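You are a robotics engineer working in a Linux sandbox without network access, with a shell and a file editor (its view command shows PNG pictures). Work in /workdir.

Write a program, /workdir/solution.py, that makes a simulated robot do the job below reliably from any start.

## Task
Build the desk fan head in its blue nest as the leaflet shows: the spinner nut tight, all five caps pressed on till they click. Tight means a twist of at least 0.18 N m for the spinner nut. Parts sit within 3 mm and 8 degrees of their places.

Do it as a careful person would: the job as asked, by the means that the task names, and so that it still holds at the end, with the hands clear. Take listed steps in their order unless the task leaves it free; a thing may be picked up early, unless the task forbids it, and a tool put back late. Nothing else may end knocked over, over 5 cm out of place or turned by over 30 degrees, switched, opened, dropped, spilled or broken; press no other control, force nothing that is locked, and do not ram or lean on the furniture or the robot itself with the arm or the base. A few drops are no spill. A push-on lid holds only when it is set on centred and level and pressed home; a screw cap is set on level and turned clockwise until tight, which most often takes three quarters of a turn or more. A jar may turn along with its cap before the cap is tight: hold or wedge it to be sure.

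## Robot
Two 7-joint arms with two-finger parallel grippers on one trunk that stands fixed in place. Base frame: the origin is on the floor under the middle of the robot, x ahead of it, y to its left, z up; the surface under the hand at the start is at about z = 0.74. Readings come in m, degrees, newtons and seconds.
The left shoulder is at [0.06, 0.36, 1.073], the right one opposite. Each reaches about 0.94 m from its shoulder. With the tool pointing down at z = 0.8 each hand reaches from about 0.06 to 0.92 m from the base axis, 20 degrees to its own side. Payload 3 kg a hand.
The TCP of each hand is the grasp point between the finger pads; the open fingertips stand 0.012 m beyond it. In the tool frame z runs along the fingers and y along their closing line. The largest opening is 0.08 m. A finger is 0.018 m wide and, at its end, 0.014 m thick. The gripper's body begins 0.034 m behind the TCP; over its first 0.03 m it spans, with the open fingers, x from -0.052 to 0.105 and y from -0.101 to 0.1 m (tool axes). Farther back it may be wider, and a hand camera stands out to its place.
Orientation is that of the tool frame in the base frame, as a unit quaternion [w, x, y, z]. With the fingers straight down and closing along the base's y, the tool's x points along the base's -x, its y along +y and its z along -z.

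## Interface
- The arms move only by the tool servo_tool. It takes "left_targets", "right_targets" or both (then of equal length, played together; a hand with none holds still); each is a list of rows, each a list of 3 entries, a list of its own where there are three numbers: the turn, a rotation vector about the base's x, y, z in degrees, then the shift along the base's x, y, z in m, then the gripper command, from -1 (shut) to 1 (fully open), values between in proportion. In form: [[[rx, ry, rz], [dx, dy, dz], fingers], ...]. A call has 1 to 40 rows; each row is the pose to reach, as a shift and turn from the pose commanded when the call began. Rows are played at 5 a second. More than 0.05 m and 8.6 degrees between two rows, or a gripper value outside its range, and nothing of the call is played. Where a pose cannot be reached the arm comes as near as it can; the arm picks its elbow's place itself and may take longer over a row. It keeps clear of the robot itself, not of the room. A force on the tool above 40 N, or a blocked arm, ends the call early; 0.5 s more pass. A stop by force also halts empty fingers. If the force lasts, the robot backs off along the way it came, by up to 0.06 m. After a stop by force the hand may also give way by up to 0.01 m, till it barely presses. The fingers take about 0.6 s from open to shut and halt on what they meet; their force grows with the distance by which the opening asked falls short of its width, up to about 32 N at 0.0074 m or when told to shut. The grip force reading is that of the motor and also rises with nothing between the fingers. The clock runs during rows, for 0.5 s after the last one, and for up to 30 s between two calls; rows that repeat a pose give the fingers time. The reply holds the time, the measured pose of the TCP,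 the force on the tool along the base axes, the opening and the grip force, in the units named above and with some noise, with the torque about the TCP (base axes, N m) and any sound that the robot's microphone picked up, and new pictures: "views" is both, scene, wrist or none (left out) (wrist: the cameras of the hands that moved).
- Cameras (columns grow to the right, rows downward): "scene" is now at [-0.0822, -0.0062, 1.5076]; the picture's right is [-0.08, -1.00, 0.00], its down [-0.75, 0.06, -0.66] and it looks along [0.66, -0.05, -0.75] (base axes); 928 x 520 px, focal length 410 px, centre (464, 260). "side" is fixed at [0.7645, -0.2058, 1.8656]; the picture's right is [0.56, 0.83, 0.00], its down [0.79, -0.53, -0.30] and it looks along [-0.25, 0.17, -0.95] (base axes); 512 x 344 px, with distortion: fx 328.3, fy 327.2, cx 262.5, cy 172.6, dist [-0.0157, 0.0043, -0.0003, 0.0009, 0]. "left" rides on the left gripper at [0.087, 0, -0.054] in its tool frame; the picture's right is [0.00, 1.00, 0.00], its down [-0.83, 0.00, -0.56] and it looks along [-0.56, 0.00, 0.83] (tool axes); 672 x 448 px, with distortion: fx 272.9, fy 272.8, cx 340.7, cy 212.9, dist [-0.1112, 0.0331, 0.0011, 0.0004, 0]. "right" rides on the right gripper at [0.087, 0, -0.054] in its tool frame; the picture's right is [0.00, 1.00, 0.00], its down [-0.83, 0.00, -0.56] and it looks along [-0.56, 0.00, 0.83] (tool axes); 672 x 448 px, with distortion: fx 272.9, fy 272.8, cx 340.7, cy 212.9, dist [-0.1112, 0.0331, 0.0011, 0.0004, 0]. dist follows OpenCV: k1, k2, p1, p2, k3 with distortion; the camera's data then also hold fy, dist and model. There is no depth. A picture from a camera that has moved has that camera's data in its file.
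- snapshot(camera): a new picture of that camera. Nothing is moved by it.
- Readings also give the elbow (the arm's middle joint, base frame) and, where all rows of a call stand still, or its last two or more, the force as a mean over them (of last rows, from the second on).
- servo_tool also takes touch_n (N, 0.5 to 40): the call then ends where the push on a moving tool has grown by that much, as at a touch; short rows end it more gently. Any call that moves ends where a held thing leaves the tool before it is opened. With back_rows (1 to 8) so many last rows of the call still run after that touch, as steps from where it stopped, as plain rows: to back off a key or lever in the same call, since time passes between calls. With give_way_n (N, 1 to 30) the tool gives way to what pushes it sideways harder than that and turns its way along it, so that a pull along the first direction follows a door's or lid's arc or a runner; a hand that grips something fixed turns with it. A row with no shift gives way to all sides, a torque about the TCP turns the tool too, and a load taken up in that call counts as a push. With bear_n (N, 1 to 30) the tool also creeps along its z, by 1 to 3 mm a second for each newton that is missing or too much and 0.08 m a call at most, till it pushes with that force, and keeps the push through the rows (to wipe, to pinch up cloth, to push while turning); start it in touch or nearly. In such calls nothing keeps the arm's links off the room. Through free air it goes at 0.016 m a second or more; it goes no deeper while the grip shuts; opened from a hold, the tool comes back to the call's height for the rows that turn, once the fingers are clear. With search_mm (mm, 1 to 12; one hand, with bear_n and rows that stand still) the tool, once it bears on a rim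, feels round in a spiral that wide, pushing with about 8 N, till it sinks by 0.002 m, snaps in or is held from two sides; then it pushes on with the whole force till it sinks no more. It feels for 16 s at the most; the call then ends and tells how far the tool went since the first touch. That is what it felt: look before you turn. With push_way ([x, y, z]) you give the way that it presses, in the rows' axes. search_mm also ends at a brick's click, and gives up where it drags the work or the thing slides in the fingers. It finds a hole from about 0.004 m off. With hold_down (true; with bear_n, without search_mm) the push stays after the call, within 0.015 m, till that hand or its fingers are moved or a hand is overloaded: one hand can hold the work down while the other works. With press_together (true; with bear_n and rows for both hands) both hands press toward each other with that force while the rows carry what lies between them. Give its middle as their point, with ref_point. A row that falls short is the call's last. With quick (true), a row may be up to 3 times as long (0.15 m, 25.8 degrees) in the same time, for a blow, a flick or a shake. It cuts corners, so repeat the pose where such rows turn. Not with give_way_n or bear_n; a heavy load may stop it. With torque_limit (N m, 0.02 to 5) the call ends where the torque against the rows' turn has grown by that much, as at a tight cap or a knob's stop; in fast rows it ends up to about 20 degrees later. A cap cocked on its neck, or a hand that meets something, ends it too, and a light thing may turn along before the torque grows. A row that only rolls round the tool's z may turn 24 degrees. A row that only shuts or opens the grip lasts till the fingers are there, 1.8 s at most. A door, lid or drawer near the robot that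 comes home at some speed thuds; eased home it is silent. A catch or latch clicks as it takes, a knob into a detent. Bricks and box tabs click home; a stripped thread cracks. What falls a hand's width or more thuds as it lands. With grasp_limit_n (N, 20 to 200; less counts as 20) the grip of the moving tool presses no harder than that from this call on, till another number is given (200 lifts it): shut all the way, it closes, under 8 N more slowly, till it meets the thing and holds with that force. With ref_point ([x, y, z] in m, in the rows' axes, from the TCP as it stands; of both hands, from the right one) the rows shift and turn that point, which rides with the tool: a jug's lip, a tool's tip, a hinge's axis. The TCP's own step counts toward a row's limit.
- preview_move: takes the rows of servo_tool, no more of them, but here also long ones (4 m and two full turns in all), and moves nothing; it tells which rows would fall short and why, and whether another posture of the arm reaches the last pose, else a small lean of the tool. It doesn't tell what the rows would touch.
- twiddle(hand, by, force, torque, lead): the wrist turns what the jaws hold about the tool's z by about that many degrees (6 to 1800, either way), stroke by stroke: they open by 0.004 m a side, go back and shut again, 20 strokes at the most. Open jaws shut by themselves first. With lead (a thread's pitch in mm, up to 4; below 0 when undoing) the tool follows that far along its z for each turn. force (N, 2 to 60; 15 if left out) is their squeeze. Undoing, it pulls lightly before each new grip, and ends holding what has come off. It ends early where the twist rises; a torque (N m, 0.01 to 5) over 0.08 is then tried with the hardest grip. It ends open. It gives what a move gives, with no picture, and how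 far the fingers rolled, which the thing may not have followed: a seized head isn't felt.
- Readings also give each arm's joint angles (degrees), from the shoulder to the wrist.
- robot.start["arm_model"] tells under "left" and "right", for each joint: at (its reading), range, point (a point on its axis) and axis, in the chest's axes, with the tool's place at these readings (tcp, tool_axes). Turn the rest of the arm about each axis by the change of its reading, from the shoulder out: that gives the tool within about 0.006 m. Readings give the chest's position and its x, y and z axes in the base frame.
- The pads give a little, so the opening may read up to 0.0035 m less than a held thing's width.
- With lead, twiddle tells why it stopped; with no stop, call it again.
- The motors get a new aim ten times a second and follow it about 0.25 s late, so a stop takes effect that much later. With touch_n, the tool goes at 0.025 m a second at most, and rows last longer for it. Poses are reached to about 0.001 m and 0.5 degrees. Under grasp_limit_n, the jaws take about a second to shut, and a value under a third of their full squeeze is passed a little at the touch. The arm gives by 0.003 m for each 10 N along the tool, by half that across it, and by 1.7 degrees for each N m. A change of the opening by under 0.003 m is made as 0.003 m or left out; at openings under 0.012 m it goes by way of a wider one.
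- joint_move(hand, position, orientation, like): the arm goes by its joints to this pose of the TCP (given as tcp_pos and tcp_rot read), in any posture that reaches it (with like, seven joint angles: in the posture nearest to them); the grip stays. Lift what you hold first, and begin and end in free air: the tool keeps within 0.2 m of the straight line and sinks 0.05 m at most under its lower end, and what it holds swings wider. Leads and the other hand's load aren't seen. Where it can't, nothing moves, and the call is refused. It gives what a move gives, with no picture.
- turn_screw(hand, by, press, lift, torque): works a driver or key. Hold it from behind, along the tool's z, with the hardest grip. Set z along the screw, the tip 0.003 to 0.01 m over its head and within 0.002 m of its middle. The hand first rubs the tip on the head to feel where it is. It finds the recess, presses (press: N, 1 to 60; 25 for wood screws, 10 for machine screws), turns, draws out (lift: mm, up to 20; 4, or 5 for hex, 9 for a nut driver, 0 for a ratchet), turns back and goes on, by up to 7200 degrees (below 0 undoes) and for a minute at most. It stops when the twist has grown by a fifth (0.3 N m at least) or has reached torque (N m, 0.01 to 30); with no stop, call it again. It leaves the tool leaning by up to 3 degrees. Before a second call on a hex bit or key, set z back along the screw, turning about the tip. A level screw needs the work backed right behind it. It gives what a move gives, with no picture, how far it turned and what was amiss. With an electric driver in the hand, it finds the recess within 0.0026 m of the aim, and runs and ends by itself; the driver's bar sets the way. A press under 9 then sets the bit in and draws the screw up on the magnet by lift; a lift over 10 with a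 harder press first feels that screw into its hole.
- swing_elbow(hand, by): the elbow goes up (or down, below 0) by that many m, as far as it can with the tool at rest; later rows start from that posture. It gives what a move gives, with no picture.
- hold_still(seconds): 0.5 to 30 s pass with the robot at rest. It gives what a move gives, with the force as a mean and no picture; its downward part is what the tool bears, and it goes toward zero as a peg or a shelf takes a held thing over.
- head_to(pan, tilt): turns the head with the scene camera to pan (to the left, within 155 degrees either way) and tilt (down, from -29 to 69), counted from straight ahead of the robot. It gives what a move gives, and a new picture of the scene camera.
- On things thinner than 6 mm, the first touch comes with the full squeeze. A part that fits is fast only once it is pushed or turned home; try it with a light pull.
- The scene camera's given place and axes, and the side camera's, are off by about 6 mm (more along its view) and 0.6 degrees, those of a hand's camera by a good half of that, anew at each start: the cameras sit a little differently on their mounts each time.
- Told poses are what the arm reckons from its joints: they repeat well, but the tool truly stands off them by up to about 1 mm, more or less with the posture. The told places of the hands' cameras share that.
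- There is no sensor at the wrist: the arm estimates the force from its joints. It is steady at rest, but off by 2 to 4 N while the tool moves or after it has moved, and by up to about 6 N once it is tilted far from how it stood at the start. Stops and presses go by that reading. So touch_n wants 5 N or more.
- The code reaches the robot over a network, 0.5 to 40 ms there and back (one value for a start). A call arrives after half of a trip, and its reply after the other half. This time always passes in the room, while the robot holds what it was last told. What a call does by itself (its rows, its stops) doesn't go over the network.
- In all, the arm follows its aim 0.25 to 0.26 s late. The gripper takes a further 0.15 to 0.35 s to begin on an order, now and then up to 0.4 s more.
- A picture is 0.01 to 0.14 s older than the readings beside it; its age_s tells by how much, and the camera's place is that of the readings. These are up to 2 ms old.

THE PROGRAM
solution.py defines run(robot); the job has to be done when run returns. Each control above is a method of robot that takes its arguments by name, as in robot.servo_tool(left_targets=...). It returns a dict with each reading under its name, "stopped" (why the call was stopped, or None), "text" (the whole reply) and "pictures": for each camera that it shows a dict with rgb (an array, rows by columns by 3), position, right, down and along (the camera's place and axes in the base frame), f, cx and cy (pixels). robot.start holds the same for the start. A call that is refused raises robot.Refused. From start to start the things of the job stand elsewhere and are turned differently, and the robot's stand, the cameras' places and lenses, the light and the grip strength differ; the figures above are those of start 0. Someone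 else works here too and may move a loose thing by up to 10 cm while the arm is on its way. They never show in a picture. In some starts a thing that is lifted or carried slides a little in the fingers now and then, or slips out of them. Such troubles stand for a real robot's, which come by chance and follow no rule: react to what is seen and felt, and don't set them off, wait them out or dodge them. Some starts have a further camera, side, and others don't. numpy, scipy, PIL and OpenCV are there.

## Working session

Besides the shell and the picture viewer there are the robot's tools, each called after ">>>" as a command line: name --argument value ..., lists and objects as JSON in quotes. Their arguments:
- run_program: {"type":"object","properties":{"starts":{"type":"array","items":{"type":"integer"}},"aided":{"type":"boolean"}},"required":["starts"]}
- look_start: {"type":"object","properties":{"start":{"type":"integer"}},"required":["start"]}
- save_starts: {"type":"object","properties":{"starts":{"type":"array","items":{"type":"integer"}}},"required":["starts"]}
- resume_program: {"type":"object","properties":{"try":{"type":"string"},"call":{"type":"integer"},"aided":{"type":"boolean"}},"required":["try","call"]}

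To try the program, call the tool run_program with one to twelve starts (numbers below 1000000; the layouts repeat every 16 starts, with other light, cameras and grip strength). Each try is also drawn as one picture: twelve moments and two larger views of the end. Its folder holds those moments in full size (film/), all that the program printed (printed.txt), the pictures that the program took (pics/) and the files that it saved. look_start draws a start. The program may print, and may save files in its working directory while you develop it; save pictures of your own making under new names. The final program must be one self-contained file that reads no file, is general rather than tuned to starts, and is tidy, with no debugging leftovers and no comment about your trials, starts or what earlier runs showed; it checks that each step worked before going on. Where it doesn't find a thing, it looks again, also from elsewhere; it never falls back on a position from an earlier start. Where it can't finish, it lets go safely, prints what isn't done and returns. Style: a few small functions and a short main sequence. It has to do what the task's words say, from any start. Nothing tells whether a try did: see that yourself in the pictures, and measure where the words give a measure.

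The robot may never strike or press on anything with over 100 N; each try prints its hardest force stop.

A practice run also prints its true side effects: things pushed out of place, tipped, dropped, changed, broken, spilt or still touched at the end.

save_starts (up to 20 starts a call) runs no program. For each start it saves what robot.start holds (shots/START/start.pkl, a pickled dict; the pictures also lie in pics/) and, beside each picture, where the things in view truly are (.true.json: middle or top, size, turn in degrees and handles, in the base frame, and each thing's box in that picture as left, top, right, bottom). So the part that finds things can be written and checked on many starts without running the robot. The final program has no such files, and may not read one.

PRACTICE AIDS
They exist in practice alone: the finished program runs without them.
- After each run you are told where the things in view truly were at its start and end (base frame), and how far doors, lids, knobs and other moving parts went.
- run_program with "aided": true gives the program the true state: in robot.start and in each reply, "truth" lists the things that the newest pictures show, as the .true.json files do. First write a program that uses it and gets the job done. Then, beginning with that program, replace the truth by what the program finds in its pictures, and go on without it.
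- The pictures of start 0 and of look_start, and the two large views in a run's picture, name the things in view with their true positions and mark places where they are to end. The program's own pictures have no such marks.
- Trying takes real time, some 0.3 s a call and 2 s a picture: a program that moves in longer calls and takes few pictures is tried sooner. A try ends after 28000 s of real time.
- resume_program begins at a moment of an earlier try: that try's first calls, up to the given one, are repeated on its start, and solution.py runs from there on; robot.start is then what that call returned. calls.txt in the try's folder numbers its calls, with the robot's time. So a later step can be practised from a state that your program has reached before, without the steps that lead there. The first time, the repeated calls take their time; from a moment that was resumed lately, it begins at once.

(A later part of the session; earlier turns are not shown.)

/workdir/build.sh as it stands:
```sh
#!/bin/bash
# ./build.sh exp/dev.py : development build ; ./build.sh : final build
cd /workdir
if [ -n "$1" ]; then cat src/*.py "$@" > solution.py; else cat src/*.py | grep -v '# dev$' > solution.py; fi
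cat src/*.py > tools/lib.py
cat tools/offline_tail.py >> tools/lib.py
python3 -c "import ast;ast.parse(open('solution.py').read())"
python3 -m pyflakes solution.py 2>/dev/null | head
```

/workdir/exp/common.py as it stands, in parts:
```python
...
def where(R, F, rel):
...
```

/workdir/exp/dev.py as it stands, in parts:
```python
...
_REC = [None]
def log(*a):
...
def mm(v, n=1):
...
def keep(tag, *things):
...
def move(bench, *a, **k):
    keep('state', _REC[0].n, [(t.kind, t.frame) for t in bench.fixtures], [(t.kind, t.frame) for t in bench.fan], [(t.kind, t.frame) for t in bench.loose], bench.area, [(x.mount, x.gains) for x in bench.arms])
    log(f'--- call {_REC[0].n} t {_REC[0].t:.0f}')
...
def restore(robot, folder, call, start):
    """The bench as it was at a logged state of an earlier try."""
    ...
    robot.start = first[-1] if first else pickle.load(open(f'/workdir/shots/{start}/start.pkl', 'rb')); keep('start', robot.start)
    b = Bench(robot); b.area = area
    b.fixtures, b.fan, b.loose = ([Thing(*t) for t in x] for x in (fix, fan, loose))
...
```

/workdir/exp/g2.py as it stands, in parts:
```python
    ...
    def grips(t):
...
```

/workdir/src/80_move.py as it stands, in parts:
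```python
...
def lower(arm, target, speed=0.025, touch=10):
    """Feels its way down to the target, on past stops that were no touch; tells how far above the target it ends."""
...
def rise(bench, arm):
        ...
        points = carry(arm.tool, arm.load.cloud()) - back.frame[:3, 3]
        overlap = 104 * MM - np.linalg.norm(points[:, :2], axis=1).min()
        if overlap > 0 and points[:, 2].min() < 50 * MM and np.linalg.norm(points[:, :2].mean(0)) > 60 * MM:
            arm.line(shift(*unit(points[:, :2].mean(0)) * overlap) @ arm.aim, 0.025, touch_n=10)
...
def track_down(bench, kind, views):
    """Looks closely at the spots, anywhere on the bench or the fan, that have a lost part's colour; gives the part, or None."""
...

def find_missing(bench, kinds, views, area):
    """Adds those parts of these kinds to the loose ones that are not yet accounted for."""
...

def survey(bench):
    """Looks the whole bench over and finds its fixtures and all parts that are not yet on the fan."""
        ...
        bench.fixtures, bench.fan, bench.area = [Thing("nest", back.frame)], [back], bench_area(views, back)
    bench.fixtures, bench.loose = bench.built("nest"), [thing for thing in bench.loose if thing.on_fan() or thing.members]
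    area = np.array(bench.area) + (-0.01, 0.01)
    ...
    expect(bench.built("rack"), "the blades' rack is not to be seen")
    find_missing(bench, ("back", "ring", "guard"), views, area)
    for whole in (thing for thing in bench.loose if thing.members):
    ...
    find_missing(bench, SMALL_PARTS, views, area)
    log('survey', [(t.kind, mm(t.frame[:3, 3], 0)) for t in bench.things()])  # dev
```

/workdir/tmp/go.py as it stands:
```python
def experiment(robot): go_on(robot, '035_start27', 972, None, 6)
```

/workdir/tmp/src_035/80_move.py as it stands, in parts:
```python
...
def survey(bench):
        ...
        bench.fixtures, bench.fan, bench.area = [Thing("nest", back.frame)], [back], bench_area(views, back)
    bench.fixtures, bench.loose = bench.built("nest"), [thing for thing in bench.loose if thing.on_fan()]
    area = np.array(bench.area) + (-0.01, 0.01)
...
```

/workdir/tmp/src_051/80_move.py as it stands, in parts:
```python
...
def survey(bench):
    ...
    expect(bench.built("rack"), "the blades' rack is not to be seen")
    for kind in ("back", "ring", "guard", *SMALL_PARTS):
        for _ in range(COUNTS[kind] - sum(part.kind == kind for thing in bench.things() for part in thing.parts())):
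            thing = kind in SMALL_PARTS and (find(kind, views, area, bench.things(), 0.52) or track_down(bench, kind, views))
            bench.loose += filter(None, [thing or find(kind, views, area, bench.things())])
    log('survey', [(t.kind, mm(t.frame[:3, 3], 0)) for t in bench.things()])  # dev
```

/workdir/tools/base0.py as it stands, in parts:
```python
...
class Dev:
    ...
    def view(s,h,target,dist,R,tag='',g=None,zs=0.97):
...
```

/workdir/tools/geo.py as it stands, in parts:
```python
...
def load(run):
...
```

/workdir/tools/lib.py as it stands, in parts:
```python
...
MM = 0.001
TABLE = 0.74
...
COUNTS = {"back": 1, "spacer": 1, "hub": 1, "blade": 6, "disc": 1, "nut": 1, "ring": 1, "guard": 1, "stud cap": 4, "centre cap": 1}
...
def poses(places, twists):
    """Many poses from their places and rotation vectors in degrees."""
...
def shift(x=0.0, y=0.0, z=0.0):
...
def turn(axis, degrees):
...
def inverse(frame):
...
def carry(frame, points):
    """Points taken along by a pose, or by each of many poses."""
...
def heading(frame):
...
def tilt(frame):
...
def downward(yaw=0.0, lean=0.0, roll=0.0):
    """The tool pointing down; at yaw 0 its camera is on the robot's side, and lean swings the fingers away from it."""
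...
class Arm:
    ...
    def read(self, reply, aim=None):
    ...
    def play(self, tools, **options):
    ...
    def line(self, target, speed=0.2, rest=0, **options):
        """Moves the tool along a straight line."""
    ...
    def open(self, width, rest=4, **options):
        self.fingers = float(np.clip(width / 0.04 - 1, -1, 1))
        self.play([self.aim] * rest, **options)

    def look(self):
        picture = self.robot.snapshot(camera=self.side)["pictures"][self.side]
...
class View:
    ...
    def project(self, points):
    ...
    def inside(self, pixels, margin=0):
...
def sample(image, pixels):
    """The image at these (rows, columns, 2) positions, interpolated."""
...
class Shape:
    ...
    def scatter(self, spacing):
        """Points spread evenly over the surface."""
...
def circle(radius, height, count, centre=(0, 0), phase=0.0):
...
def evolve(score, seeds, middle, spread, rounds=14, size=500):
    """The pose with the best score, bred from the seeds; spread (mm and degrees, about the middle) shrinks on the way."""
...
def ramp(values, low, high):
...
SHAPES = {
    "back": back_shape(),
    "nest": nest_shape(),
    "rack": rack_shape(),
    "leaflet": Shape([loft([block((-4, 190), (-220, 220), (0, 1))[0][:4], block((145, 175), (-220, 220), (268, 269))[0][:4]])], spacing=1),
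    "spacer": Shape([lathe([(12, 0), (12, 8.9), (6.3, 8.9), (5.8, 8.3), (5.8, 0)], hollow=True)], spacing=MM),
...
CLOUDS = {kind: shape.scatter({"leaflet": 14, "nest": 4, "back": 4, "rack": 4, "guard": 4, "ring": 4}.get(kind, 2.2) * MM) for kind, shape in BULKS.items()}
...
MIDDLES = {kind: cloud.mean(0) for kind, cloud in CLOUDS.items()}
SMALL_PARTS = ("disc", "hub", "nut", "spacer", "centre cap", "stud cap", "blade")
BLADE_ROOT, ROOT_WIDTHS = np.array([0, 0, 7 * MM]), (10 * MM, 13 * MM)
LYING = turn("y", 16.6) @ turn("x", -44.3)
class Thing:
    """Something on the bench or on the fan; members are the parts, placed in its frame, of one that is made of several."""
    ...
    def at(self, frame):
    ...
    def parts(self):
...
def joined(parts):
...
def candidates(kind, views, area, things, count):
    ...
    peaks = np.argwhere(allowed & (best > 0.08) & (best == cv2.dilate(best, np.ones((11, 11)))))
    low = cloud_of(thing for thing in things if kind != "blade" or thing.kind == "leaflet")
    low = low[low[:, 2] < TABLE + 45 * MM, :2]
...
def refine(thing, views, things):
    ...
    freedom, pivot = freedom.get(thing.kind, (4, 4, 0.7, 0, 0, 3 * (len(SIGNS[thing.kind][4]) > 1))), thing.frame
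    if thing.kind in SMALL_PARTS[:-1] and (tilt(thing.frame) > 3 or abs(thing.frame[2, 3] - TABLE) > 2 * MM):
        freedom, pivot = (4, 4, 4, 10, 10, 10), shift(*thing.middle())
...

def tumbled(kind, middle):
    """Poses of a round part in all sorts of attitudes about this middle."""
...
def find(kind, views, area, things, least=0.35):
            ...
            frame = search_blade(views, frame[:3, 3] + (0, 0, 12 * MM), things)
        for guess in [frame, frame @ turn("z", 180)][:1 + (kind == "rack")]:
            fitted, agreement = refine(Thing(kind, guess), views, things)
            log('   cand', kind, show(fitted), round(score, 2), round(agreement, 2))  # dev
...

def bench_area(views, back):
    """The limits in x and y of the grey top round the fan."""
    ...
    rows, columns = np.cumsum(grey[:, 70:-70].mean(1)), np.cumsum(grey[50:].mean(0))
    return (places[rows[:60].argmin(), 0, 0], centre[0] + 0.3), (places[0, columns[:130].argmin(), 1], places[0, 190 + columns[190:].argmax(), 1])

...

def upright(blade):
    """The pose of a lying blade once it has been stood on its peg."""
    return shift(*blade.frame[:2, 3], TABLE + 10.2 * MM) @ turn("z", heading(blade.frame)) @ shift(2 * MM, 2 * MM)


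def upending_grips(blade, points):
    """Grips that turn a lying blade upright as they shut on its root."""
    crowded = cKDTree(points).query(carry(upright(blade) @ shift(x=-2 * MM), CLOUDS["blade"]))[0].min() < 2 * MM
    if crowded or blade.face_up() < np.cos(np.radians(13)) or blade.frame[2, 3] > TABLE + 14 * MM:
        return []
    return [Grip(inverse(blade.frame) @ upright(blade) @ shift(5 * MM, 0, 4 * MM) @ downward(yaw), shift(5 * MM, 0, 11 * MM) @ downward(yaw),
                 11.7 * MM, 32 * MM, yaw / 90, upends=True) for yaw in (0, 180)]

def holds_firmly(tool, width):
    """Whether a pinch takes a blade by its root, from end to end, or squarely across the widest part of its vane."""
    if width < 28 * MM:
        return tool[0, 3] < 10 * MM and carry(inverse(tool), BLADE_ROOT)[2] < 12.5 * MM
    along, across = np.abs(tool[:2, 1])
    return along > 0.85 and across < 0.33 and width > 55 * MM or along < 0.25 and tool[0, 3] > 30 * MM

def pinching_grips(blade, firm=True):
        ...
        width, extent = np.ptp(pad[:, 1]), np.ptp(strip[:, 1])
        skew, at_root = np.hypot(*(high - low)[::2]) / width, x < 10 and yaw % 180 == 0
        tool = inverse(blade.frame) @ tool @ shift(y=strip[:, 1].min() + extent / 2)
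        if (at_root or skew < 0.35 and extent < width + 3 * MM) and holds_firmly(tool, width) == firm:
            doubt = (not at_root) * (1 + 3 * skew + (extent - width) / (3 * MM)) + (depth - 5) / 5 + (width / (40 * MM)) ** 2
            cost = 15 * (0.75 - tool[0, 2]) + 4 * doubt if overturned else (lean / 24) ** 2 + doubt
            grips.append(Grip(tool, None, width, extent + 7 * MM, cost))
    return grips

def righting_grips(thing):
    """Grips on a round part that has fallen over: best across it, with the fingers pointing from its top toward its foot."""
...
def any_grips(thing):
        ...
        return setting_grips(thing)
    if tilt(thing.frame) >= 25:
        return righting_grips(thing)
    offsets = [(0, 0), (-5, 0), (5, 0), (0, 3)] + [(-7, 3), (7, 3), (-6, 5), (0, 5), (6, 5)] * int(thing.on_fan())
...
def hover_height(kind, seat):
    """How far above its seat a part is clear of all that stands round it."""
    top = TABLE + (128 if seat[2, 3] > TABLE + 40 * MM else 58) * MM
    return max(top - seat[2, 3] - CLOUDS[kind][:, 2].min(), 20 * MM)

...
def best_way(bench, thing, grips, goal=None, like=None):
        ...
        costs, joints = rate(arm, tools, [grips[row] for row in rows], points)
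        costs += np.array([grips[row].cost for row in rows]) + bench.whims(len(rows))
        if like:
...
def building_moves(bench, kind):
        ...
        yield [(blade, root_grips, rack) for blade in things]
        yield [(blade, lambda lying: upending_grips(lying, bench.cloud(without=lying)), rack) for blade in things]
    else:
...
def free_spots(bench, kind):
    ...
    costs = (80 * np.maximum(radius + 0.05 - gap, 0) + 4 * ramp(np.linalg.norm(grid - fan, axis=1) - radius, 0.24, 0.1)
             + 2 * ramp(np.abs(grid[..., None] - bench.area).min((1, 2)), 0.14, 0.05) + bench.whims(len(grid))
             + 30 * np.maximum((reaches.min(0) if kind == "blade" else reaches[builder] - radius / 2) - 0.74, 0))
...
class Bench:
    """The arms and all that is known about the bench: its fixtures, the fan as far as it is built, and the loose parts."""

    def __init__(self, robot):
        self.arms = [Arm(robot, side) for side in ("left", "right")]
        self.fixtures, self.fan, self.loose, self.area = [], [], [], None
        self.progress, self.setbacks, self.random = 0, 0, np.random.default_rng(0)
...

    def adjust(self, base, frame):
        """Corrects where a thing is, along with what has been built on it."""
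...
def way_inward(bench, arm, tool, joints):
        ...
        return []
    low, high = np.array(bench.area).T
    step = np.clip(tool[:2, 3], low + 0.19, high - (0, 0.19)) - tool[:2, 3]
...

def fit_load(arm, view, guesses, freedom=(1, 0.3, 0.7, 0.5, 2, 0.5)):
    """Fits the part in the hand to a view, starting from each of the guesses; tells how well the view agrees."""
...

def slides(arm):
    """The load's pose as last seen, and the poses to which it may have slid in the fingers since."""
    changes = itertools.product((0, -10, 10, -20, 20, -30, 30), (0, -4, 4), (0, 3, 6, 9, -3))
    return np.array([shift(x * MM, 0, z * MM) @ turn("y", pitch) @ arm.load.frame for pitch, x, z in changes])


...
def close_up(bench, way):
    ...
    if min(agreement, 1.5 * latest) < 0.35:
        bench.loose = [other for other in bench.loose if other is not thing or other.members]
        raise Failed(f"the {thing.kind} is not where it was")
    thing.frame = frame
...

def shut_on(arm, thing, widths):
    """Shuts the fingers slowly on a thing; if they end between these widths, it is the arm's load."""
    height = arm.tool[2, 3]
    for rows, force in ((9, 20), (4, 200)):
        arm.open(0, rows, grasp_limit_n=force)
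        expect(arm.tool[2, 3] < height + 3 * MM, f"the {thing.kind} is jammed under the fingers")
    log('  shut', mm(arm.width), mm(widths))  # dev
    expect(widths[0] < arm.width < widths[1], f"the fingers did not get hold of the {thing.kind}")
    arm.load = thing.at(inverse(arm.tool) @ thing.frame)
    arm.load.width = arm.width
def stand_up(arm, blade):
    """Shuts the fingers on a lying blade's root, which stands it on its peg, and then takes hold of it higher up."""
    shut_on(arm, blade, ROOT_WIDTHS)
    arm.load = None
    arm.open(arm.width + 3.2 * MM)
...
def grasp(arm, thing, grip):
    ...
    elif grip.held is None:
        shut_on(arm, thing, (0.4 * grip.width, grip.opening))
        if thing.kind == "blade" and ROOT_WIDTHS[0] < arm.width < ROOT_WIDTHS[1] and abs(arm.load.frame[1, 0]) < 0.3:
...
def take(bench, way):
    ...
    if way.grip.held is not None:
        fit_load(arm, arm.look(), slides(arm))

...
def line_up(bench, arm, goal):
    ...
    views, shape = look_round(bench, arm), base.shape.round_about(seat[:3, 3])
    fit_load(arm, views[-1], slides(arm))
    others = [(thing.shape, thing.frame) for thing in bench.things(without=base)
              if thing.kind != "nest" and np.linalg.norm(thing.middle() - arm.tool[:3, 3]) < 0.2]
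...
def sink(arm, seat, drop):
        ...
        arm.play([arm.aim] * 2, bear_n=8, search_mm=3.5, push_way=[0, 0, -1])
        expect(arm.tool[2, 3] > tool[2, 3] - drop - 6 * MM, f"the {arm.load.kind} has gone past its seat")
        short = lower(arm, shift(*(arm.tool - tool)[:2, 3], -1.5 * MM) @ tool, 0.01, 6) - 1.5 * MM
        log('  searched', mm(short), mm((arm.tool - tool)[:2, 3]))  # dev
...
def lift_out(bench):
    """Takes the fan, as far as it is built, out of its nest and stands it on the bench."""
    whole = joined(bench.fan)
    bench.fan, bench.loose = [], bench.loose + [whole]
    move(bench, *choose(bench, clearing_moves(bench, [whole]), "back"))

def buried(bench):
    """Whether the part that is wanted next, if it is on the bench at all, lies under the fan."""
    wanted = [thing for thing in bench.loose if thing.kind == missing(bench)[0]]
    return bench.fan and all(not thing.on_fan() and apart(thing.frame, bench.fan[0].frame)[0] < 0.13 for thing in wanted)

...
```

View /workdir/tmp/a.png

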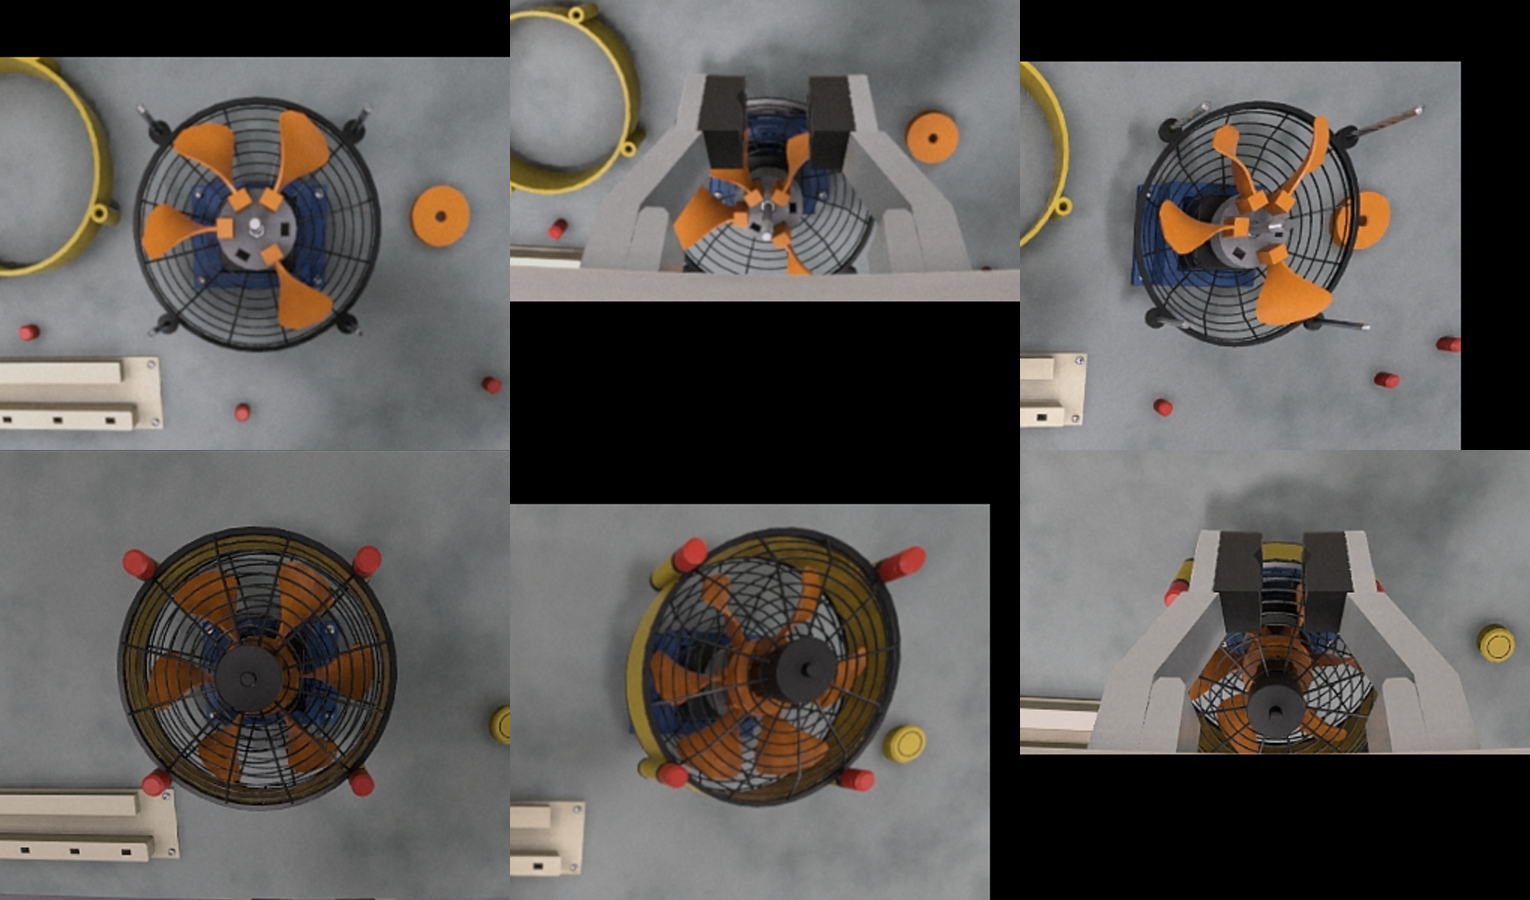

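```bash
cd /workdir/tools && python3 - <<'E'
from sub import sub
# shutting
sub('20','''        self.play([self.aim] * rest, **options)

    def look''','''        return self.play([self.aim] * rest, **options)

    def look''')
sub('85','''def shut_on(arm, thing, widths):
    """Shuts the fingers slowly on a thing; if they end between these widths, it is the arm's load."""
    height = arm.tool[2, 3]
    for rows, force in ((9, 20), (4, 200)):
        arm.open(0, rows, grasp_limit_n=force)
        expect(arm.tool[2, 3] < height + 3 * MM, f"the {thing.kind} is jammed under the fingers")
    log('  shut', mm(arm.width), mm(widths))  # dev
    expect(widths[0] < arm.width < widths[1], f"the fingers did not get hold of the {thing.kind}")
''','''def shut_on(arm, thing, widths, firmly=True):
    """Shuts the fingers gently on a thing, and then perhaps firmly; if they end between these widths, it is the arm's load."""
    height = arm.tool[2, 3]
    for rows, force in ((9, 20), (4, 200))[:1 + firmly]:
        smooth = arm.open(0, rows, grasp_limit_n=force)
        (force > 20 or not firmly or not widths[0] < arm.width < widths[1]) and log('  shut', mm(arm.width), mm(widths))  # dev
        expect(smooth and arm.tool[2, 3] < height + 3 * MM and widths[0] < arm.width < widths[1], f"the fingers did not get hold of the {thing.kind}")
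''')
sub('85','''    shut_on(arm, blade, ROOT_WIDTHS)
    arm.load = None''','''    shut_on(arm, blade, ROOT_WIDTHS, firmly=False)
    arm.load = None''')
sub('85','(0.4 * grip.width, grip.opening))','(0.4 * grip.width, grip.opening), firmly=False)')
# grips
sub('74','''def upright(blade):
    """The pose of a lying blade once it has been stood on its peg."""
    return shift(*blade.frame[:2, 3], TABLE + 10.2 * MM) @ turn("z", heading(blade.frame)) @ shift(2 * MM, 2 * MM)


''','')
sub('74','''    crowded = cKDTree(points).query(carry(upright(blade) @ shift(x=-2 * MM), CLOUDS["blade"]))[0].min() < 2 * MM
''','''    upright = shift(*blade.frame[:2, 3], TABLE + 10.2 * MM) @ turn("z", heading(blade.frame)) @ shift(y=2 * MM)
    crowded = cKDTree(points).query(carry(upright, CLOUDS["blade"]))[0].min() < 2 * MM
''')
sub('74','''    return [Grip(inverse(blade.frame) @ upright(blade) @ shift(5 * MM, 0, 4 * MM) @ downward(yaw), shift(5 * MM, 0, 11 * MM) @ downward(yaw),
                 11.7 * MM, 32 * MM, yaw / 90, upends=True) for yaw in (0, 180)]''','''    root = inverse(blade.frame) @ upright @ shift(7.5 * MM, MM, 4 * MM) @ turn("z", 1.5)
    return [Grip(root @ downward(yaw), shift(5 * MM, 0, 12 * MM) @ downward(yaw), 11.7 * MM, 32 * MM, yaw / 90, upends=True) for yaw in (0, 180)]''')
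sub('74','''    if width < 28 * MM:
        return tool[0, 3] < 10 * MM and carry(inverse(tool), BLADE_ROOT)[2] < 12.5 * MM
''','''    if width < 28 * MM:
        root, peg = carry(inverse(tool), [BLADE_ROOT, BLADE_PEG])[:, 2]
        return tool[0, 3] < 10 * MM and root < 12.5 * MM and not (abs(tool[2, 1]) > 0.85 and 10.5 * MM < peg < 18.5 * MM)
''')
sub('74','"""Whether a pinch takes a blade by its root, from end to end, or squarely across the widest part of its vane."""','"""Whether a pinch takes a blade by its root without grazing the peg, from end to end, or squarely across its vane."""')
sub('60','BLADE_ROOT, ROOT_WIDTHS = np.array([0, 0, 7 * MM]), (10 * MM, 13 * MM)','BLADE_ROOT, BLADE_PEG, ROOT_WIDTHS = np.array([0, 0, 7 * MM]), np.array([0, 0, -9.9 * MM]), (10 * MM, 13 * MM)')
sub('74','''        if (at_root or skew < 0.35 and extent < width + 3 * MM) and holds_firmly(tool, width) == firm:
''','''        square = at_root or skew < 0.35 and extent < width + 3 * MM
        if square and holds_firmly(tool, width) == firm and room(blade.frame @ tool, opening, opening, cloud) > 0:
''')
sub('74','''        skew, at_root = np.hypot(*(high - low)[::2]) / width, x < 10 and yaw % 180 == 0
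''','''        skew, at_root, opening = np.hypot(*(high - low)[::2]) / width, x < 10 and yaw % 180 == 0, extent + 7 * MM
''')
sub('74','Grip(tool, None, width, extent + 7 * MM, cost)','Grip(tool, None, width, opening, cost)')
sub('74','''def righting_grips''','''def steady_grips(blade):
    """Those pinches that do not make the blade move as the fingers shut."""
    return [grip for grip in pinching_grips(blade) if grip.width > 28 * MM]


def righting_grips''')
sub('76','''        yield [(blade, lambda lying''','''        yield [(blade, steady_grips, None) for blade in things if bench.margin(blade.middle()) < 35 * MM]
        yield [(blade, lambda lying''')
sub('76','ramp(np.abs(grid[..., None] - bench.area).min((1, 2)), 0.14, 0.05)','ramp(bench.margin(grid), 0.14, 0.05)')
sub('78','''    def adjust(''','''    def margin(self, places):
        """How far places are from the nearest edge."""
        return np.minimum(places[..., :2] - self.area[:, 0], self.area[:, 1] - places[..., :2]).min(-1)

    def adjust(''')
sub('70','''    return (places[rows[:60].argmin(), 0, 0], centre[0] + 0.3), (places[0, columns[:130].argmin(), 1], places[0, 190 + columns[190:].argmax(), 1])''','''    return np.array([(places[rows[:60].argmin(), 0, 0], centre[0] + 0.3), places[0, [columns[:130].argmin(), 190 + columns[190:].argmax()], 1]])''')
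sub('80','np.array(bench.area)','bench.area',0)
sub('/workdir/exp/dev.py','b.area = area','b.area = np.array(area)')
sub('/workdir/tools/offline_tail.py','b.area = area','b.area = np.array(area)')
E
cd ..; ./build.sh exp/dev.py; cat tools/sym.py | cut -c1-220; cat tools/symall.sh
```

```text
import lib
from map import *
def simulate(s,seed=0):
    b=Bench(FakeRobot(s)); th,b.area=world(s); out=[]; R=np.random.default_rng(seed*100+s)
    b.fixtures=[Thing('nest',th[0].frame.copy())]+[t for t in th if t.kind in('rack','leaflet')]; b.fan=[t for t in th if t.kind=='back']; b.loose=[t for t in th if t not in b.fixtures+b.fan]
    def move(b,way,grips=any_grips,goal=None):
        arm,t,g=way.arm,way.thing,way.grip; tool=way.frame@g.tool
        if seed and R.random()<.1 and t.kind!='back' and t.frame[2,3]<TABLE+.015:
            tree=cKDTree(b.cloud(without=t))
            for k in range(30):
                F=shift(*circle(R.uniform(.05,.1),0,1,phase=R.uniform(0,360))[0])@t.frame; c=Thing(t.kind,F).cloud(); m=c.mean(0)
                if tree.query(c)[0].min()>.008 and (m[:2]>np.array(b.area)[:,0]+.03).all() and (m[:2]<np.array(b.area)[:,1]-.03).all() and cKDTree(b.cloud(without=t)[:,:2]).query(c[:,:2])[0].min()>.002:
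                    t.frame=F; out.append(f'!{t.kind}{mm(m[:2]-th[0].frame[:2,3],0)}'); raise Failed('moved')
        b.loose,b.fan=([o for o in x if o is not t] for x in (b.loose,b.fan))
        txt=f"{t.kind.replace('stud cap','cap').replace('centre cap','ccap')} {arm.side[0]}{way.cost:.1f}"+(f"/{np.degrees(np.arcsin(tool[2,0])):.0f}" if abs(tool[2,0])>.1 else '')
        if goal:
            c,j=rate_seats(arm,goal,[g],b.cloud()); new=t.at(goal.base.frame@goal.seats[c[0].argmin()])
            (b.loose if goal.base.kind=='rack' else b.fan).extend(new.parts())
            if way.cost>4: out.append(txt)
        else:
            arm.load=t.at(inverse(g.tool)); arm.width=g.width; arm.tool=tool
            try: T,j=resting_pose(b,arm)
            except Failed: b.loose.append(t); raise
            finally: load,arm.load=arm.load,None
            F=T@load.frame
            if t.kind=='blade':
                m=carry(F,MIDDLES['blade']); F=turn('z',heading(F))@LYING; F[:3,3]=np.r_[m[:2]-carry(F,MIDDLES['blade'])[:2],TABLE+.01]
            b.loose.append(t.at(F)); out.append('{'+txt+f"->{((F[:2,3]-b.fixtures[0].frame[:2,3])*1e3).round().astype(int).tolist()}"+'}')
    lib.move=move; lib.survey=lambda b:None; fails=0
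    while fails<3:
        try: build(b); return out+['OK']
        except Failed as e:
            b.setbacks+=1
            if str(e)!='moved': fails+=1; out.append('FAIL '+str(e))
    pickle.dump([[(t.kind,t.frame) for t in x] for x in (b.fixtures,b.fan,b.loose)]+[b.area],open(f'../tmp/fail{s}_{seed}.pkl','wb'))
    return out
if __name__=='__main__':
    seed=int(sys.argv[1])
    for s in map(int,sys.argv[2:]):
        t0=time.time(); print(s,', '.join(simulate(s,seed)).replace('blade','b').replace(', ',','),f'{time.time()-t0:.0f}s',flush=True)
#!/bin/bash
cd /workdir/tools; export OMP_NUM_THREADS=1 OPENBLAS_NUM_THREADS=1
echo "$@" | tr ' ' '\n' | timeout 570 xargs -P2 -n1 python3 sym.py 2>&1 | sort -n
```

```bash
cd /workdir/tools && python3 - <<'E'
from sub import sub
sub('70','''def tumbled(kind, middle):''','''def search_rim(kind, views, middle, things):
    """The pose, however askew, in which the ring or the guard round about this place lies most fully on its colour."""
    colour, points, random = SIGNS[kind][0], SHAPES[kind].scatter(9 * MM), np.random.default_rng(0)
    alike = [(thing.shape, thing.frame) for thing in things if thing.kind in ("back", "nut", "nest") and colour is dark]
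    pictures = [cv2.morphologyEx(np.float32(colour(view.rgb)), cv2.MORPH_OPEN, np.ones((3, 3))) for view in views]
    pictures = [np.where(shade(view, view.screens + alike, 3), np.float32(0.2), picture) for view, picture in zip(views, pictures)]
    seeds = poses(random.normal(size=(12000, 3)) * random.uniform(0.01, 0.09, (12000, 1)) + middle, random.normal(size=(12000, 3)) * (22, 22, 0))
    seeds = seeds @ poses(np.zeros((12000, 3)), random.random((12000, 1)) * (0, 0, 90))
    seeds[:, 2, 3] += TABLE + np.maximum(random.uniform(-0.06, 0.115, 12000), 0) - carry(seeds, points[::3])[..., 2].min(1)

    def score(frames):
        places = carry(frames, points)
        return sum((sample(picture, pixels) * view.inside(pixels)).mean(1) for view, picture in zip(views, blurred) for pixels in [view.project(places)])

    blurred = [cv2.GaussianBlur(picture, (0, 0), 1) + cv2.GaussianBlur(picture, (0, 0), 5) - 0.4 for picture in pictures]
    return evolve(score, seeds, MIDDLES[kind], np.array([6, 6, 8, 6, 6, 12]), rounds=20, size=1500)[0]


def tumbled(kind, middle):''')
sub('70','''    if thing.kind in SMALL_PARTS[:-1] and (tilt''','''    if thing.kind not in ("blade", "rack", "back") and (tilt''')
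sub('70','''if kind != "blade" or thing.kind == "leaflet")''','''if kind in SMALL_PARTS[:-1] or thing.kind == "leaflet")''')
sub('70','''        for guess in [frame, frame @ turn("z", 180)][:1 + (kind == "rack")]:
''','''        for guess in [frame] + [frame @ turn("z", 180)] * (kind == "rack") + [frame @ shift(z=-8.5 * MM)] * (kind == "back"):
''')
E
cd ..; ./build.sh exp/dev.py; cd tools; cat > r1.py <<'E'
from lib import *
ims=[]
for run,k,kind,call in (('052_start72',3,'ring',830),('051_start56',-1,'guard',1074)):
    b=bench_at(run,call); c=b.fan[0].frame[:3,3]+(0,0,0.1)
    things=[t for t in b.things() if t.kind not in (kind,'stud cap','centre cap')]
    S=store(run,['survey']); vs=best_views(S[k][1],c,count=4); print(len(vs),vs[0].call)
    t0=time.time(); F=search_rim(kind,vs,c,things); print(show(F),time.time()-t0)
    G,a=refine(Thing(kind,F),vs,things); print(show(G),a)
    ims+=[overlay(v,[(SHAPES[kind],G)],(170,150),1.5,v.project(c)) for v in vs[:3]]
mont(ims,'a.png',3)
E
python3 r1.py
```

```text
4 857
[614.2,-78.3,829.1] [1.4,7.3,5.7] 5.56329607963562
[615.3,-77.8,828.7] [0.7,6.8,5.3] 0.7212599594955333
4 1091
[346.0,-70.5,875.4] [89.1,1.3,-45.4] 1.675205945968628
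[349.2,-67.2,879.7] [88.6,0.5,-42.8] 0.10928069780394797
```

View /workdir/tmp/a.png

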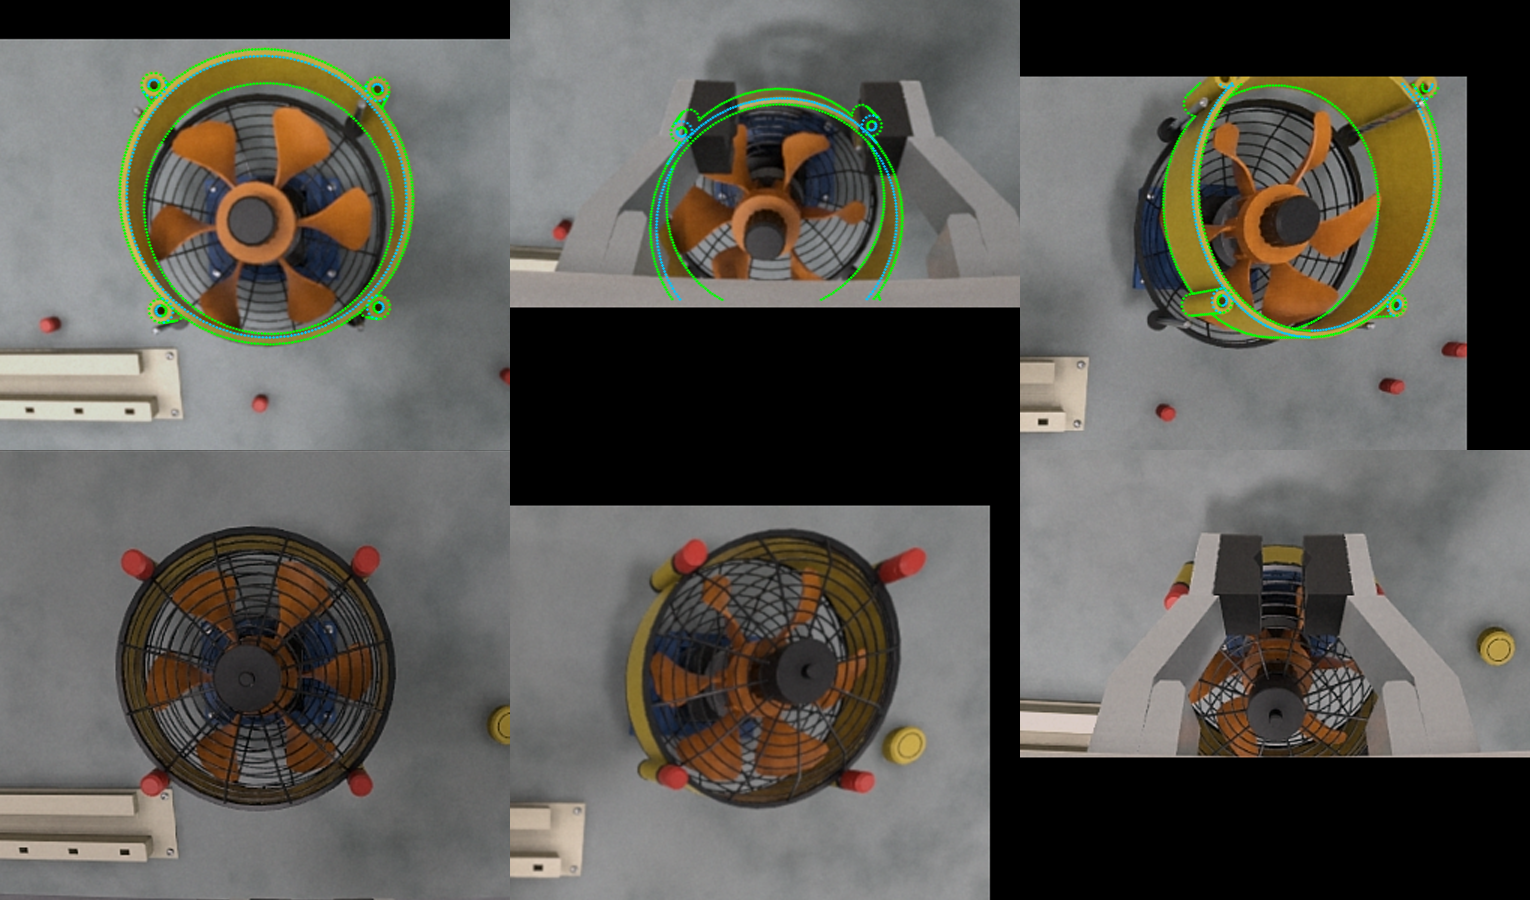

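```bash
cd /workdir/tools && python3 - <<'E'
from sub import sub
import re
s=open('/workdir/src/70_find.py').read()
a=s.index('def search_rim'); b=s.index('def tumbled')
s=s[:a]+'''def contrast(view, colour, blank):
    """How much more each pixel has of a colour than its surroundings, leaving out fine wires and the blank shapes."""
    shown = cv2.morphologyEx(np.float32(colour(view.rgb)), cv2.MORPH_OPEN, np.ones((3, 3)))
    fine, coarse, around = (cv2.GaussianBlur(shown, (0, 0), size) for size in (1, 4, 20))
    return (fine + coarse - 2 * around) * (1 - shade(view, view.screens + blank, 3))


def search_rim(kind, views, middle, things, count=12000):
    """The pose, however askew, in which the ring or the guard round about this place lies most fully on its colour."""
    points, random = SHAPES[kind].scatter(9 * MM), np.random.default_rng(0)
    blank = [(thing.shape, thing.frame) for thing in things if thing.kind in ("back", "leaflet") and kind == "guard"]
    pictures = {view: contrast(view, SIGNS[kind][0], blank) for view in best_views(views, middle, things, 4)}
    seeds = poses(middle + random.normal(size=(count, 3)) * random.uniform(0.01, 0.09, (count, 1)), random.normal(size=(count, 3)) * (22, 22, 0))
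    seeds = seeds @ poses(np.zeros((count, 3)), random.random((count, 1)) * (0, 0, 90))
    seeds[:, 2, 3] += TABLE + np.maximum(random.uniform(-0.06, 0.115, count), 0) - carry(seeds, points[::3])[..., 2].min(1)

    def score(frames):
        pixels = {view: view.project(carry(frames, points)) for view in pictures}
        return sum((sample(picture, pixels[view]) * view.inside(pixels[view])).mean(1) for view, picture in pictures.items())

    return evolve(score, seeds, MIDDLES[kind], np.array([6, 6, 8, 6, 6, 12]), rounds=20, size=1500)[0]


'''+s[b:]
open('/workdir/src/70_find.py','w').write(s)
E
cd ..; ./build.sh exp/dev.py; cd tools; python3 r1.py; python3 -c "
from lib import *
print([len(SHAPES[k].scatter(9*MM)) for k in ('ring','guard')])"; grep -n "TAKE ring\|TAKE guard\|TAKE stud" -B1 ../runs/052_start74/log.txt | cut -c1-100 | head
```

```text
4 857
[614.3,-78.4,829.5] [0.6,7.3,5.7] 6.013190746307373
[615.3,-77.8,828.7] [0.7,6.8,5.3] 0.7203505162431935
4 1091
[604.7,-70.2,842.0] [88.4,-1.2,-2.3] 1.8324286937713623
[604.0,-69.5,843.5] [89.9,-0.3,0.2] 0.6653735335526211
[419, 141]
759---- call 652 t 1238
760:TAKE ring left 0.0 setting_grips back [748.8,287.0,770.2] [165.4,0.0,-180.0]
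--
802---- call 690 t 1298
803:TAKE guard right 0.0 setting_grips back [724.2,-344.6,773.5] [127.2,-0.0,180.0]
--
849---- call 732 t 1360
850:TAKE stud cap right 0.6 setting_grips guard [568.7,-490.5,755.0] [165.0,8.0,-180.0]
--
907---- call 782 t 1444
```

```bash
cd /workdir; for k in back ring guard; do echo $k $(cat runs/05[12]*/log.txt | grep "cand $k" | awk '$(NF-1)>0.25{print $NF"/"$(NF-1)}' | sort -n | awk '{a[NR]=$0} END{for(i=1;i<=NR;i+=int(NR/22)+1) printf a[i]" "}'); done
```

```text
back 0.02/0.27 0.39/0.39 0.42/0.3 0.43/0.39 0.47/0.47 0.48/0.43 0.51/0.51 0.54/0.39 0.6/0.47 0.62/0.49 0.64/0.67 0.65/0.53 0.65/0.69 0.66/0.74 0.67/0.45 0.67/0.73 0.68/0.46 0.68/0.67 0.69/0.66 0.71/0.56
ring 0.63/0.57 0.69/0.86 0.7/0.9 0.71/0.88 0.72/0.9 0.74/0.85 0.8/0.58 0.82/0.46 0.83/0.56 0.84/0.65 0.85/0.58 0.85/0.73 0.86/0.61 0.86/0.75 0.87/0.61 0.87/0.73 0.88/0.61 0.88/0.68 0.88/0.82 0.89/0.63 0.91/0.6 0.92/0.71
guard 0.72/0.62 0.75/0.74 0.76/0.74 0.77/0.74 0.78/0.67 0.79/0.64 0.8/0.71 0.81/0.72 0.81/0.78 0.81/0.82 0.82/0.73 0.82/0.8 0.83/0.77 0.83/0.82 0.84/0.78 0.85/0.64 0.85/0.74 0.85/0.81 0.85/0.86 0.86/0.85 0.87/0.83
```

```bash
cd /workdir/tools && python3 - <<'E'
from sub import sub
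s=open('/workdir/src/80_move.py').read()
a=s.index('def find_missing'); b=s.index('def survey')
s=s[:a]+'''def find_part(bench, kind, views, area):
    """One more part of this kind, wherever it has got to; a small one may stay lost for now, and then this gives None."""
    things = bench.things()
    if kind in SMALL_PARTS:
        return find(kind, views, area, things, 0.52) or track_down(bench, kind, views) or find(kind, views, area, things)
    thing = find(kind, views, area, things) if kind == "back" else find(kind, views, area, things, 0.52) or find_askew(kind, views, area, things)
    expect(thing, f"the {kind} is not to be seen")
    return bench.lifted.at(thing.frame) if kind == "back" else thing


'''+s[b:]
a=s.index('    find_missing(bench, ("back"'); b=s.index("    log('survey'")
s=s[:a]+'''    for kind in ("back", "ring", "guard", *SMALL_PARTS):
        for _ in range(COUNTS[kind] - sum(part.kind == kind for thing in bench.things() for part in thing.parts())):
            bench.loose += filter(None, [find_part(bench, kind, views, area)])
'''+s[b:]
s=s.replace('if thing.on_fan() or thing.members]','if thing.on_fan()]')
open('/workdir/src/80_move.py','w').write(s)
sub('80','''        overlap = 104 * MM - np.linalg.norm(points[:, :2], axis=1).min()
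        if overlap > 0 and points[:, 2].min() < 50 * MM and np''','''        overlap = 104 * MM - np.linalg.norm(points[points[:, 2] < 55 * MM, :2], axis=1).min(initial=1)
        if overlap > 0 and np''')
sub('70','''def bench_area(''','''def find_askew(kind, views, area, things):
    """The ring or the guard where it has come to lie on or against something, or None."""
    places = [frame for frame, _ in candidates(kind, views, area, things, 2)] + [thing.frame for thing in things if thing.kind == "back"]
    fits = [refine(Thing(kind, search_rim(kind, views, place[:3, 3] + (0, 0, 0.1), things)), views, things) for place in places]
    frame, agreement = max(fits, key=lambda entry: entry[1])
    log('  askew', kind, show(frame), round(agreement, 2)); keep('see', kind, best_views(views, frame[:3, 3]), frame)  # dev
    return Thing(kind, frame) if agreement > 0.38 else None


def bench_area(''')
sub('78','self.fixtures, self.fan, self.loose, self.area = [], [], [], None','self.fixtures, self.fan, self.loose, self.lifted, self.area = [], [], [], None, None')
sub('78','''    """The arms and all that is known about the bench: its fixtures, the fan as far as it is built, and the loose parts."""''','''    """The arms and all that is known about the bench: its fixtures, the fan as far as it is built, and the loose parts.

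    lifted is the fan, as one thing, as it was last taken out of its nest.
    """''')
sub('90','''    whole = joined(bench.fan)
    bench.fan, bench.loose = [], bench.loose + [whole]
    move(bench, *choose(bench, clearing_moves(bench, [whole]), "back"))''','''    bench.lifted = joined(bench.fan)
    bench.fan, bench.loose = [], bench.loose + [bench.lifted]
    move(bench, *choose(bench, clearing_moves(bench, [bench.lifted]), "back"))''')
sub('90','''    wanted = [thing for thing in bench.loose if thing.kind == missing(bench)[0]]
    return bench.fan and all(''','''    kind = missing(bench)[0]
    wanted = [thing for thing in bench.loose if thing.kind == kind]
    return kind in SMALL_PARTS and all(''')
sub('85','''        bench.loose = [other for other in bench.loose if other is not thing or other.members]
''','''        bench.loose.remove(thing)
''')
sub('74','''    if tilt(thing.frame) >= 25:
        return righting''','''    if tilt(thing.frame) >= 25 and thing.kind in SMALL_PARTS:
        return righting''')
sub('76','''        costs += np.array([grips[row].cost for row in rows]) + bench.whims(len(rows))''','''        costs += np.array([grips[row].cost + 20 * tool[2, 1] ** 2 for row, tool in zip(rows, tools)]) + bench.whims(len(rows))''')
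# ring: more room, tilt, checks
sub('76','''    top = TABLE + (128 if seat[2, 3] > TABLE + 40 * MM else 58) * MM
''','''    top = TABLE + (145 if kind in ("ring", "guard") else 128 if seat[2, 3] > TABLE + 40 * MM else 58) * MM
''')
sub('85','''def fit_load(arm, view, guesses, freedom=(1, 0.3, 0.7, 0.5, 2, 0.5)):''','''def fit_load(arm, view, guesses, freedom):''')
sub('85','''def slides(arm):
    """The load's pose as last seen, and the poses to which it may have slid in the fingers since."""
    changes = itertools.product((0, -10, 10, -20, 20, -30, 30), (0, -4, 4), (0, 3, 6, 9, -3))
    return np.array([shift(x * MM, 0, z * MM) @ turn("y", pitch) @ arm.load.frame for pitch, x, z in changes])
''','''def find_load(arm, view):
    """Finds the part in the hand again, which may have slid in the fingers or, held by one side, sagged."""
    sags = (0, -3, 3, -6, 6) if arm.load.kind == "ring" else (0,)
    changes = itertools.product((0, -10, 10, -20, 20, -30, 30), (0, -4, 4), sags, (0, 3, 6, 9, -3))
    guesses = np.array([shift(x * MM, 0, z * MM) @ turn("y", pitch) @ turn("x", sag) @ arm.load.frame for pitch, x, sag, z in changes])
    return fit_load(arm, view, guesses[:150], (1, 0.3, 0.7, 0.5, 2, 0.5) if len(sags) == 1 else (1, 0.5, 1, 3, 2, 0.5))
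''')
sub('85','fit_load(arm, arm.look(), slides(arm))','find_load(arm, arm.look())')
sub('85','    fit_load(arm, views[-1], slides(arm))\n','    expect(find_load(arm, views[-1]) > 0.33, f"the {kind} is not as it was in the fingers")\n')
sub('85','''        expect(arm.tool[2, 3] > tool[2, 3] - drop - 6 * MM, f"the {arm.load.kind} has gone past its seat")
        short = lower(arm, shift(*(arm.tool - tool)[:2, 3], -1.5 * MM) @ tool''','''        x, y, z = (arm.tool - tool)[:3, 3]
        expect(np.hypot(x, y) < 6 * MM and z > -drop - 6 * MM, f"the {arm.load.kind} has gone past its seat")
        short = lower(arm, shift(x, y, -1.5 * MM) @ tool''')
E
cd ..; cat > exp/j1.py <<'E'
def drop_loop(robot, folder, call, kind, count, seed):
    global missing
    b = restore(robot, folder, call, 0); n = len(b.fan); _missing = missing; R = np.random.default_rng(seed)
    missing = lambda b: _missing(b) if len(b.fan) <= n else []
    for trial in range(count):
        _REC[0].t = 0
        if len(b.fan) > n: b.loose.append(b.fan.pop())
        b.progress = n
        t = [t for t in b.loose if t.kind == kind][0]; w = best_way(b, t, any_grips(t)); close_up(b, w); w = best_way(b, t, any_grips(t), like=w); take(b, w); A = w.arm
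        low = trial % 3 == 2
        off = circle(R.uniform(0.003, 0.02) if low else R.uniform(0.01, 0.17), 0, 1, phase=R.choice([90, -90]) + R.uniform(-50, 50))[0]
        F = A.tool @ A.load.frame; T = shift(*(b.fan[0].frame[:3, 3] + off - F[:3, 3])[:2], -0.07 * low) @ A.tool
        A.line(T, 0.1); log('DROP', trial, mm(off), low, 'call', _REC[0].n); A.load = None; A.open(0.05, 8)
        persist(b, build, 5); log('RESULT', trial, len(b.fan) > n, 't', _REC[0].t)
        if len(b.fan) <= n: break
E
echo "def experiment(robot): drop_loop(robot, '052_start74', 652, 'ring', 10, 1)" > tmp/go.py; ./build.sh exp/dev.py exp/j1.py tmp/go.py
```

```text
(no output)
```

>>> resume_program --try "052_start74" --call 652 --aided true

```text
start 74: the program ran to its end; ended at 3018 s after 994 calls; force stops 0; side effects: fh rim was dropped, not set down; picture: runs/055_start74/film.png
truly, at the start (base frame, m): spacer ring middle [0.793, -0.048, 0.744], turned -33.0 degrees; impeller hub middle [0.738, -0.511, 0.746], turned -85.0 degrees; fan blade middle [0.522, 0.315, 0.769], turned 0.0 degrees; fan blade middle [0.644, 0.063, 0.748], turned -17.0 degrees; fan blade middle [0.521, 0.215, 0.769], turned 0.0 degrees; fan blade middle [0.613, 0.356, 0.748], turned -62.0 degrees; fan blade middle [0.504, 0.385, 0.748], turned -3.0 degrees; fan blade middle [0.522, 0.065, 0.769], turned 0.0 degrees; clamp disc middle [0.553, -0.406, 0.744], turned -170.0 degrees; rim ring middle [0.728, 0.207, 0.755], turned -87.0 degrees; wire front guard middle [0.724, -0.345, 0.759], turned -83.0 degrees; spinner nut middle [0.478, -0.515, 0.748], turned 171.0 degrees; stud cap middle [0.598, 0.214, 0.747], turned 106.0 degrees; stud cap middle [0.506, -0.337,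 0.747], turned 94.0 degrees; stud cap middle [0.758, 0.044, 0.747], turned -140.0 degrees; stud cap middle [0.568, -0.491, 0.747], turned -168.0 degrees
truly, at the end (base frame, m): spacer ring middle [0.655, -0.07, 0.802], turned -138.0 degrees; impeller hub middle [0.655, -0.071, 0.813], turned -150.0 degrees; fan blade middle [0.656, -0.114, 0.826], turned -90.0 degrees; fan blade middle [0.618, -0.092, 0.826], turned -150.0 degrees; fan blade middle [0.617, -0.05, 0.826], turned 153.0 degrees; fan blade middle [0.693, -0.091, 0.826], turned -28.0 degrees; fan blade middle [0.656, -0.027, 0.826], turned 90.0 degrees; fan blade middle [0.693, -0.049, 0.826], turned 30.0 degrees; clamp disc middle [0.655, -0.07, 0.837], turned -10.0 degrees; rim ring middle [0.656, -0.071, 0.829], turned 0.0 degrees; wire front guard middle [0.724, -0.345, 0.759], turned -83.0 degrees; spinner nut middle [0.655, -0.071, 0.85], turned -14.0 degrees; stud cap middle [0.598, 0.214, 0.747], turned 106.0 degrees; stud cap middle [0.506, -0.337, 0.747], turned 94.0 degrees; stud cap middle [0.758, 0.044, 0.747], turned -140.0 degrees; stud cap middle [0.568, -0.491, 0.747], turned -168.0 degrees
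```

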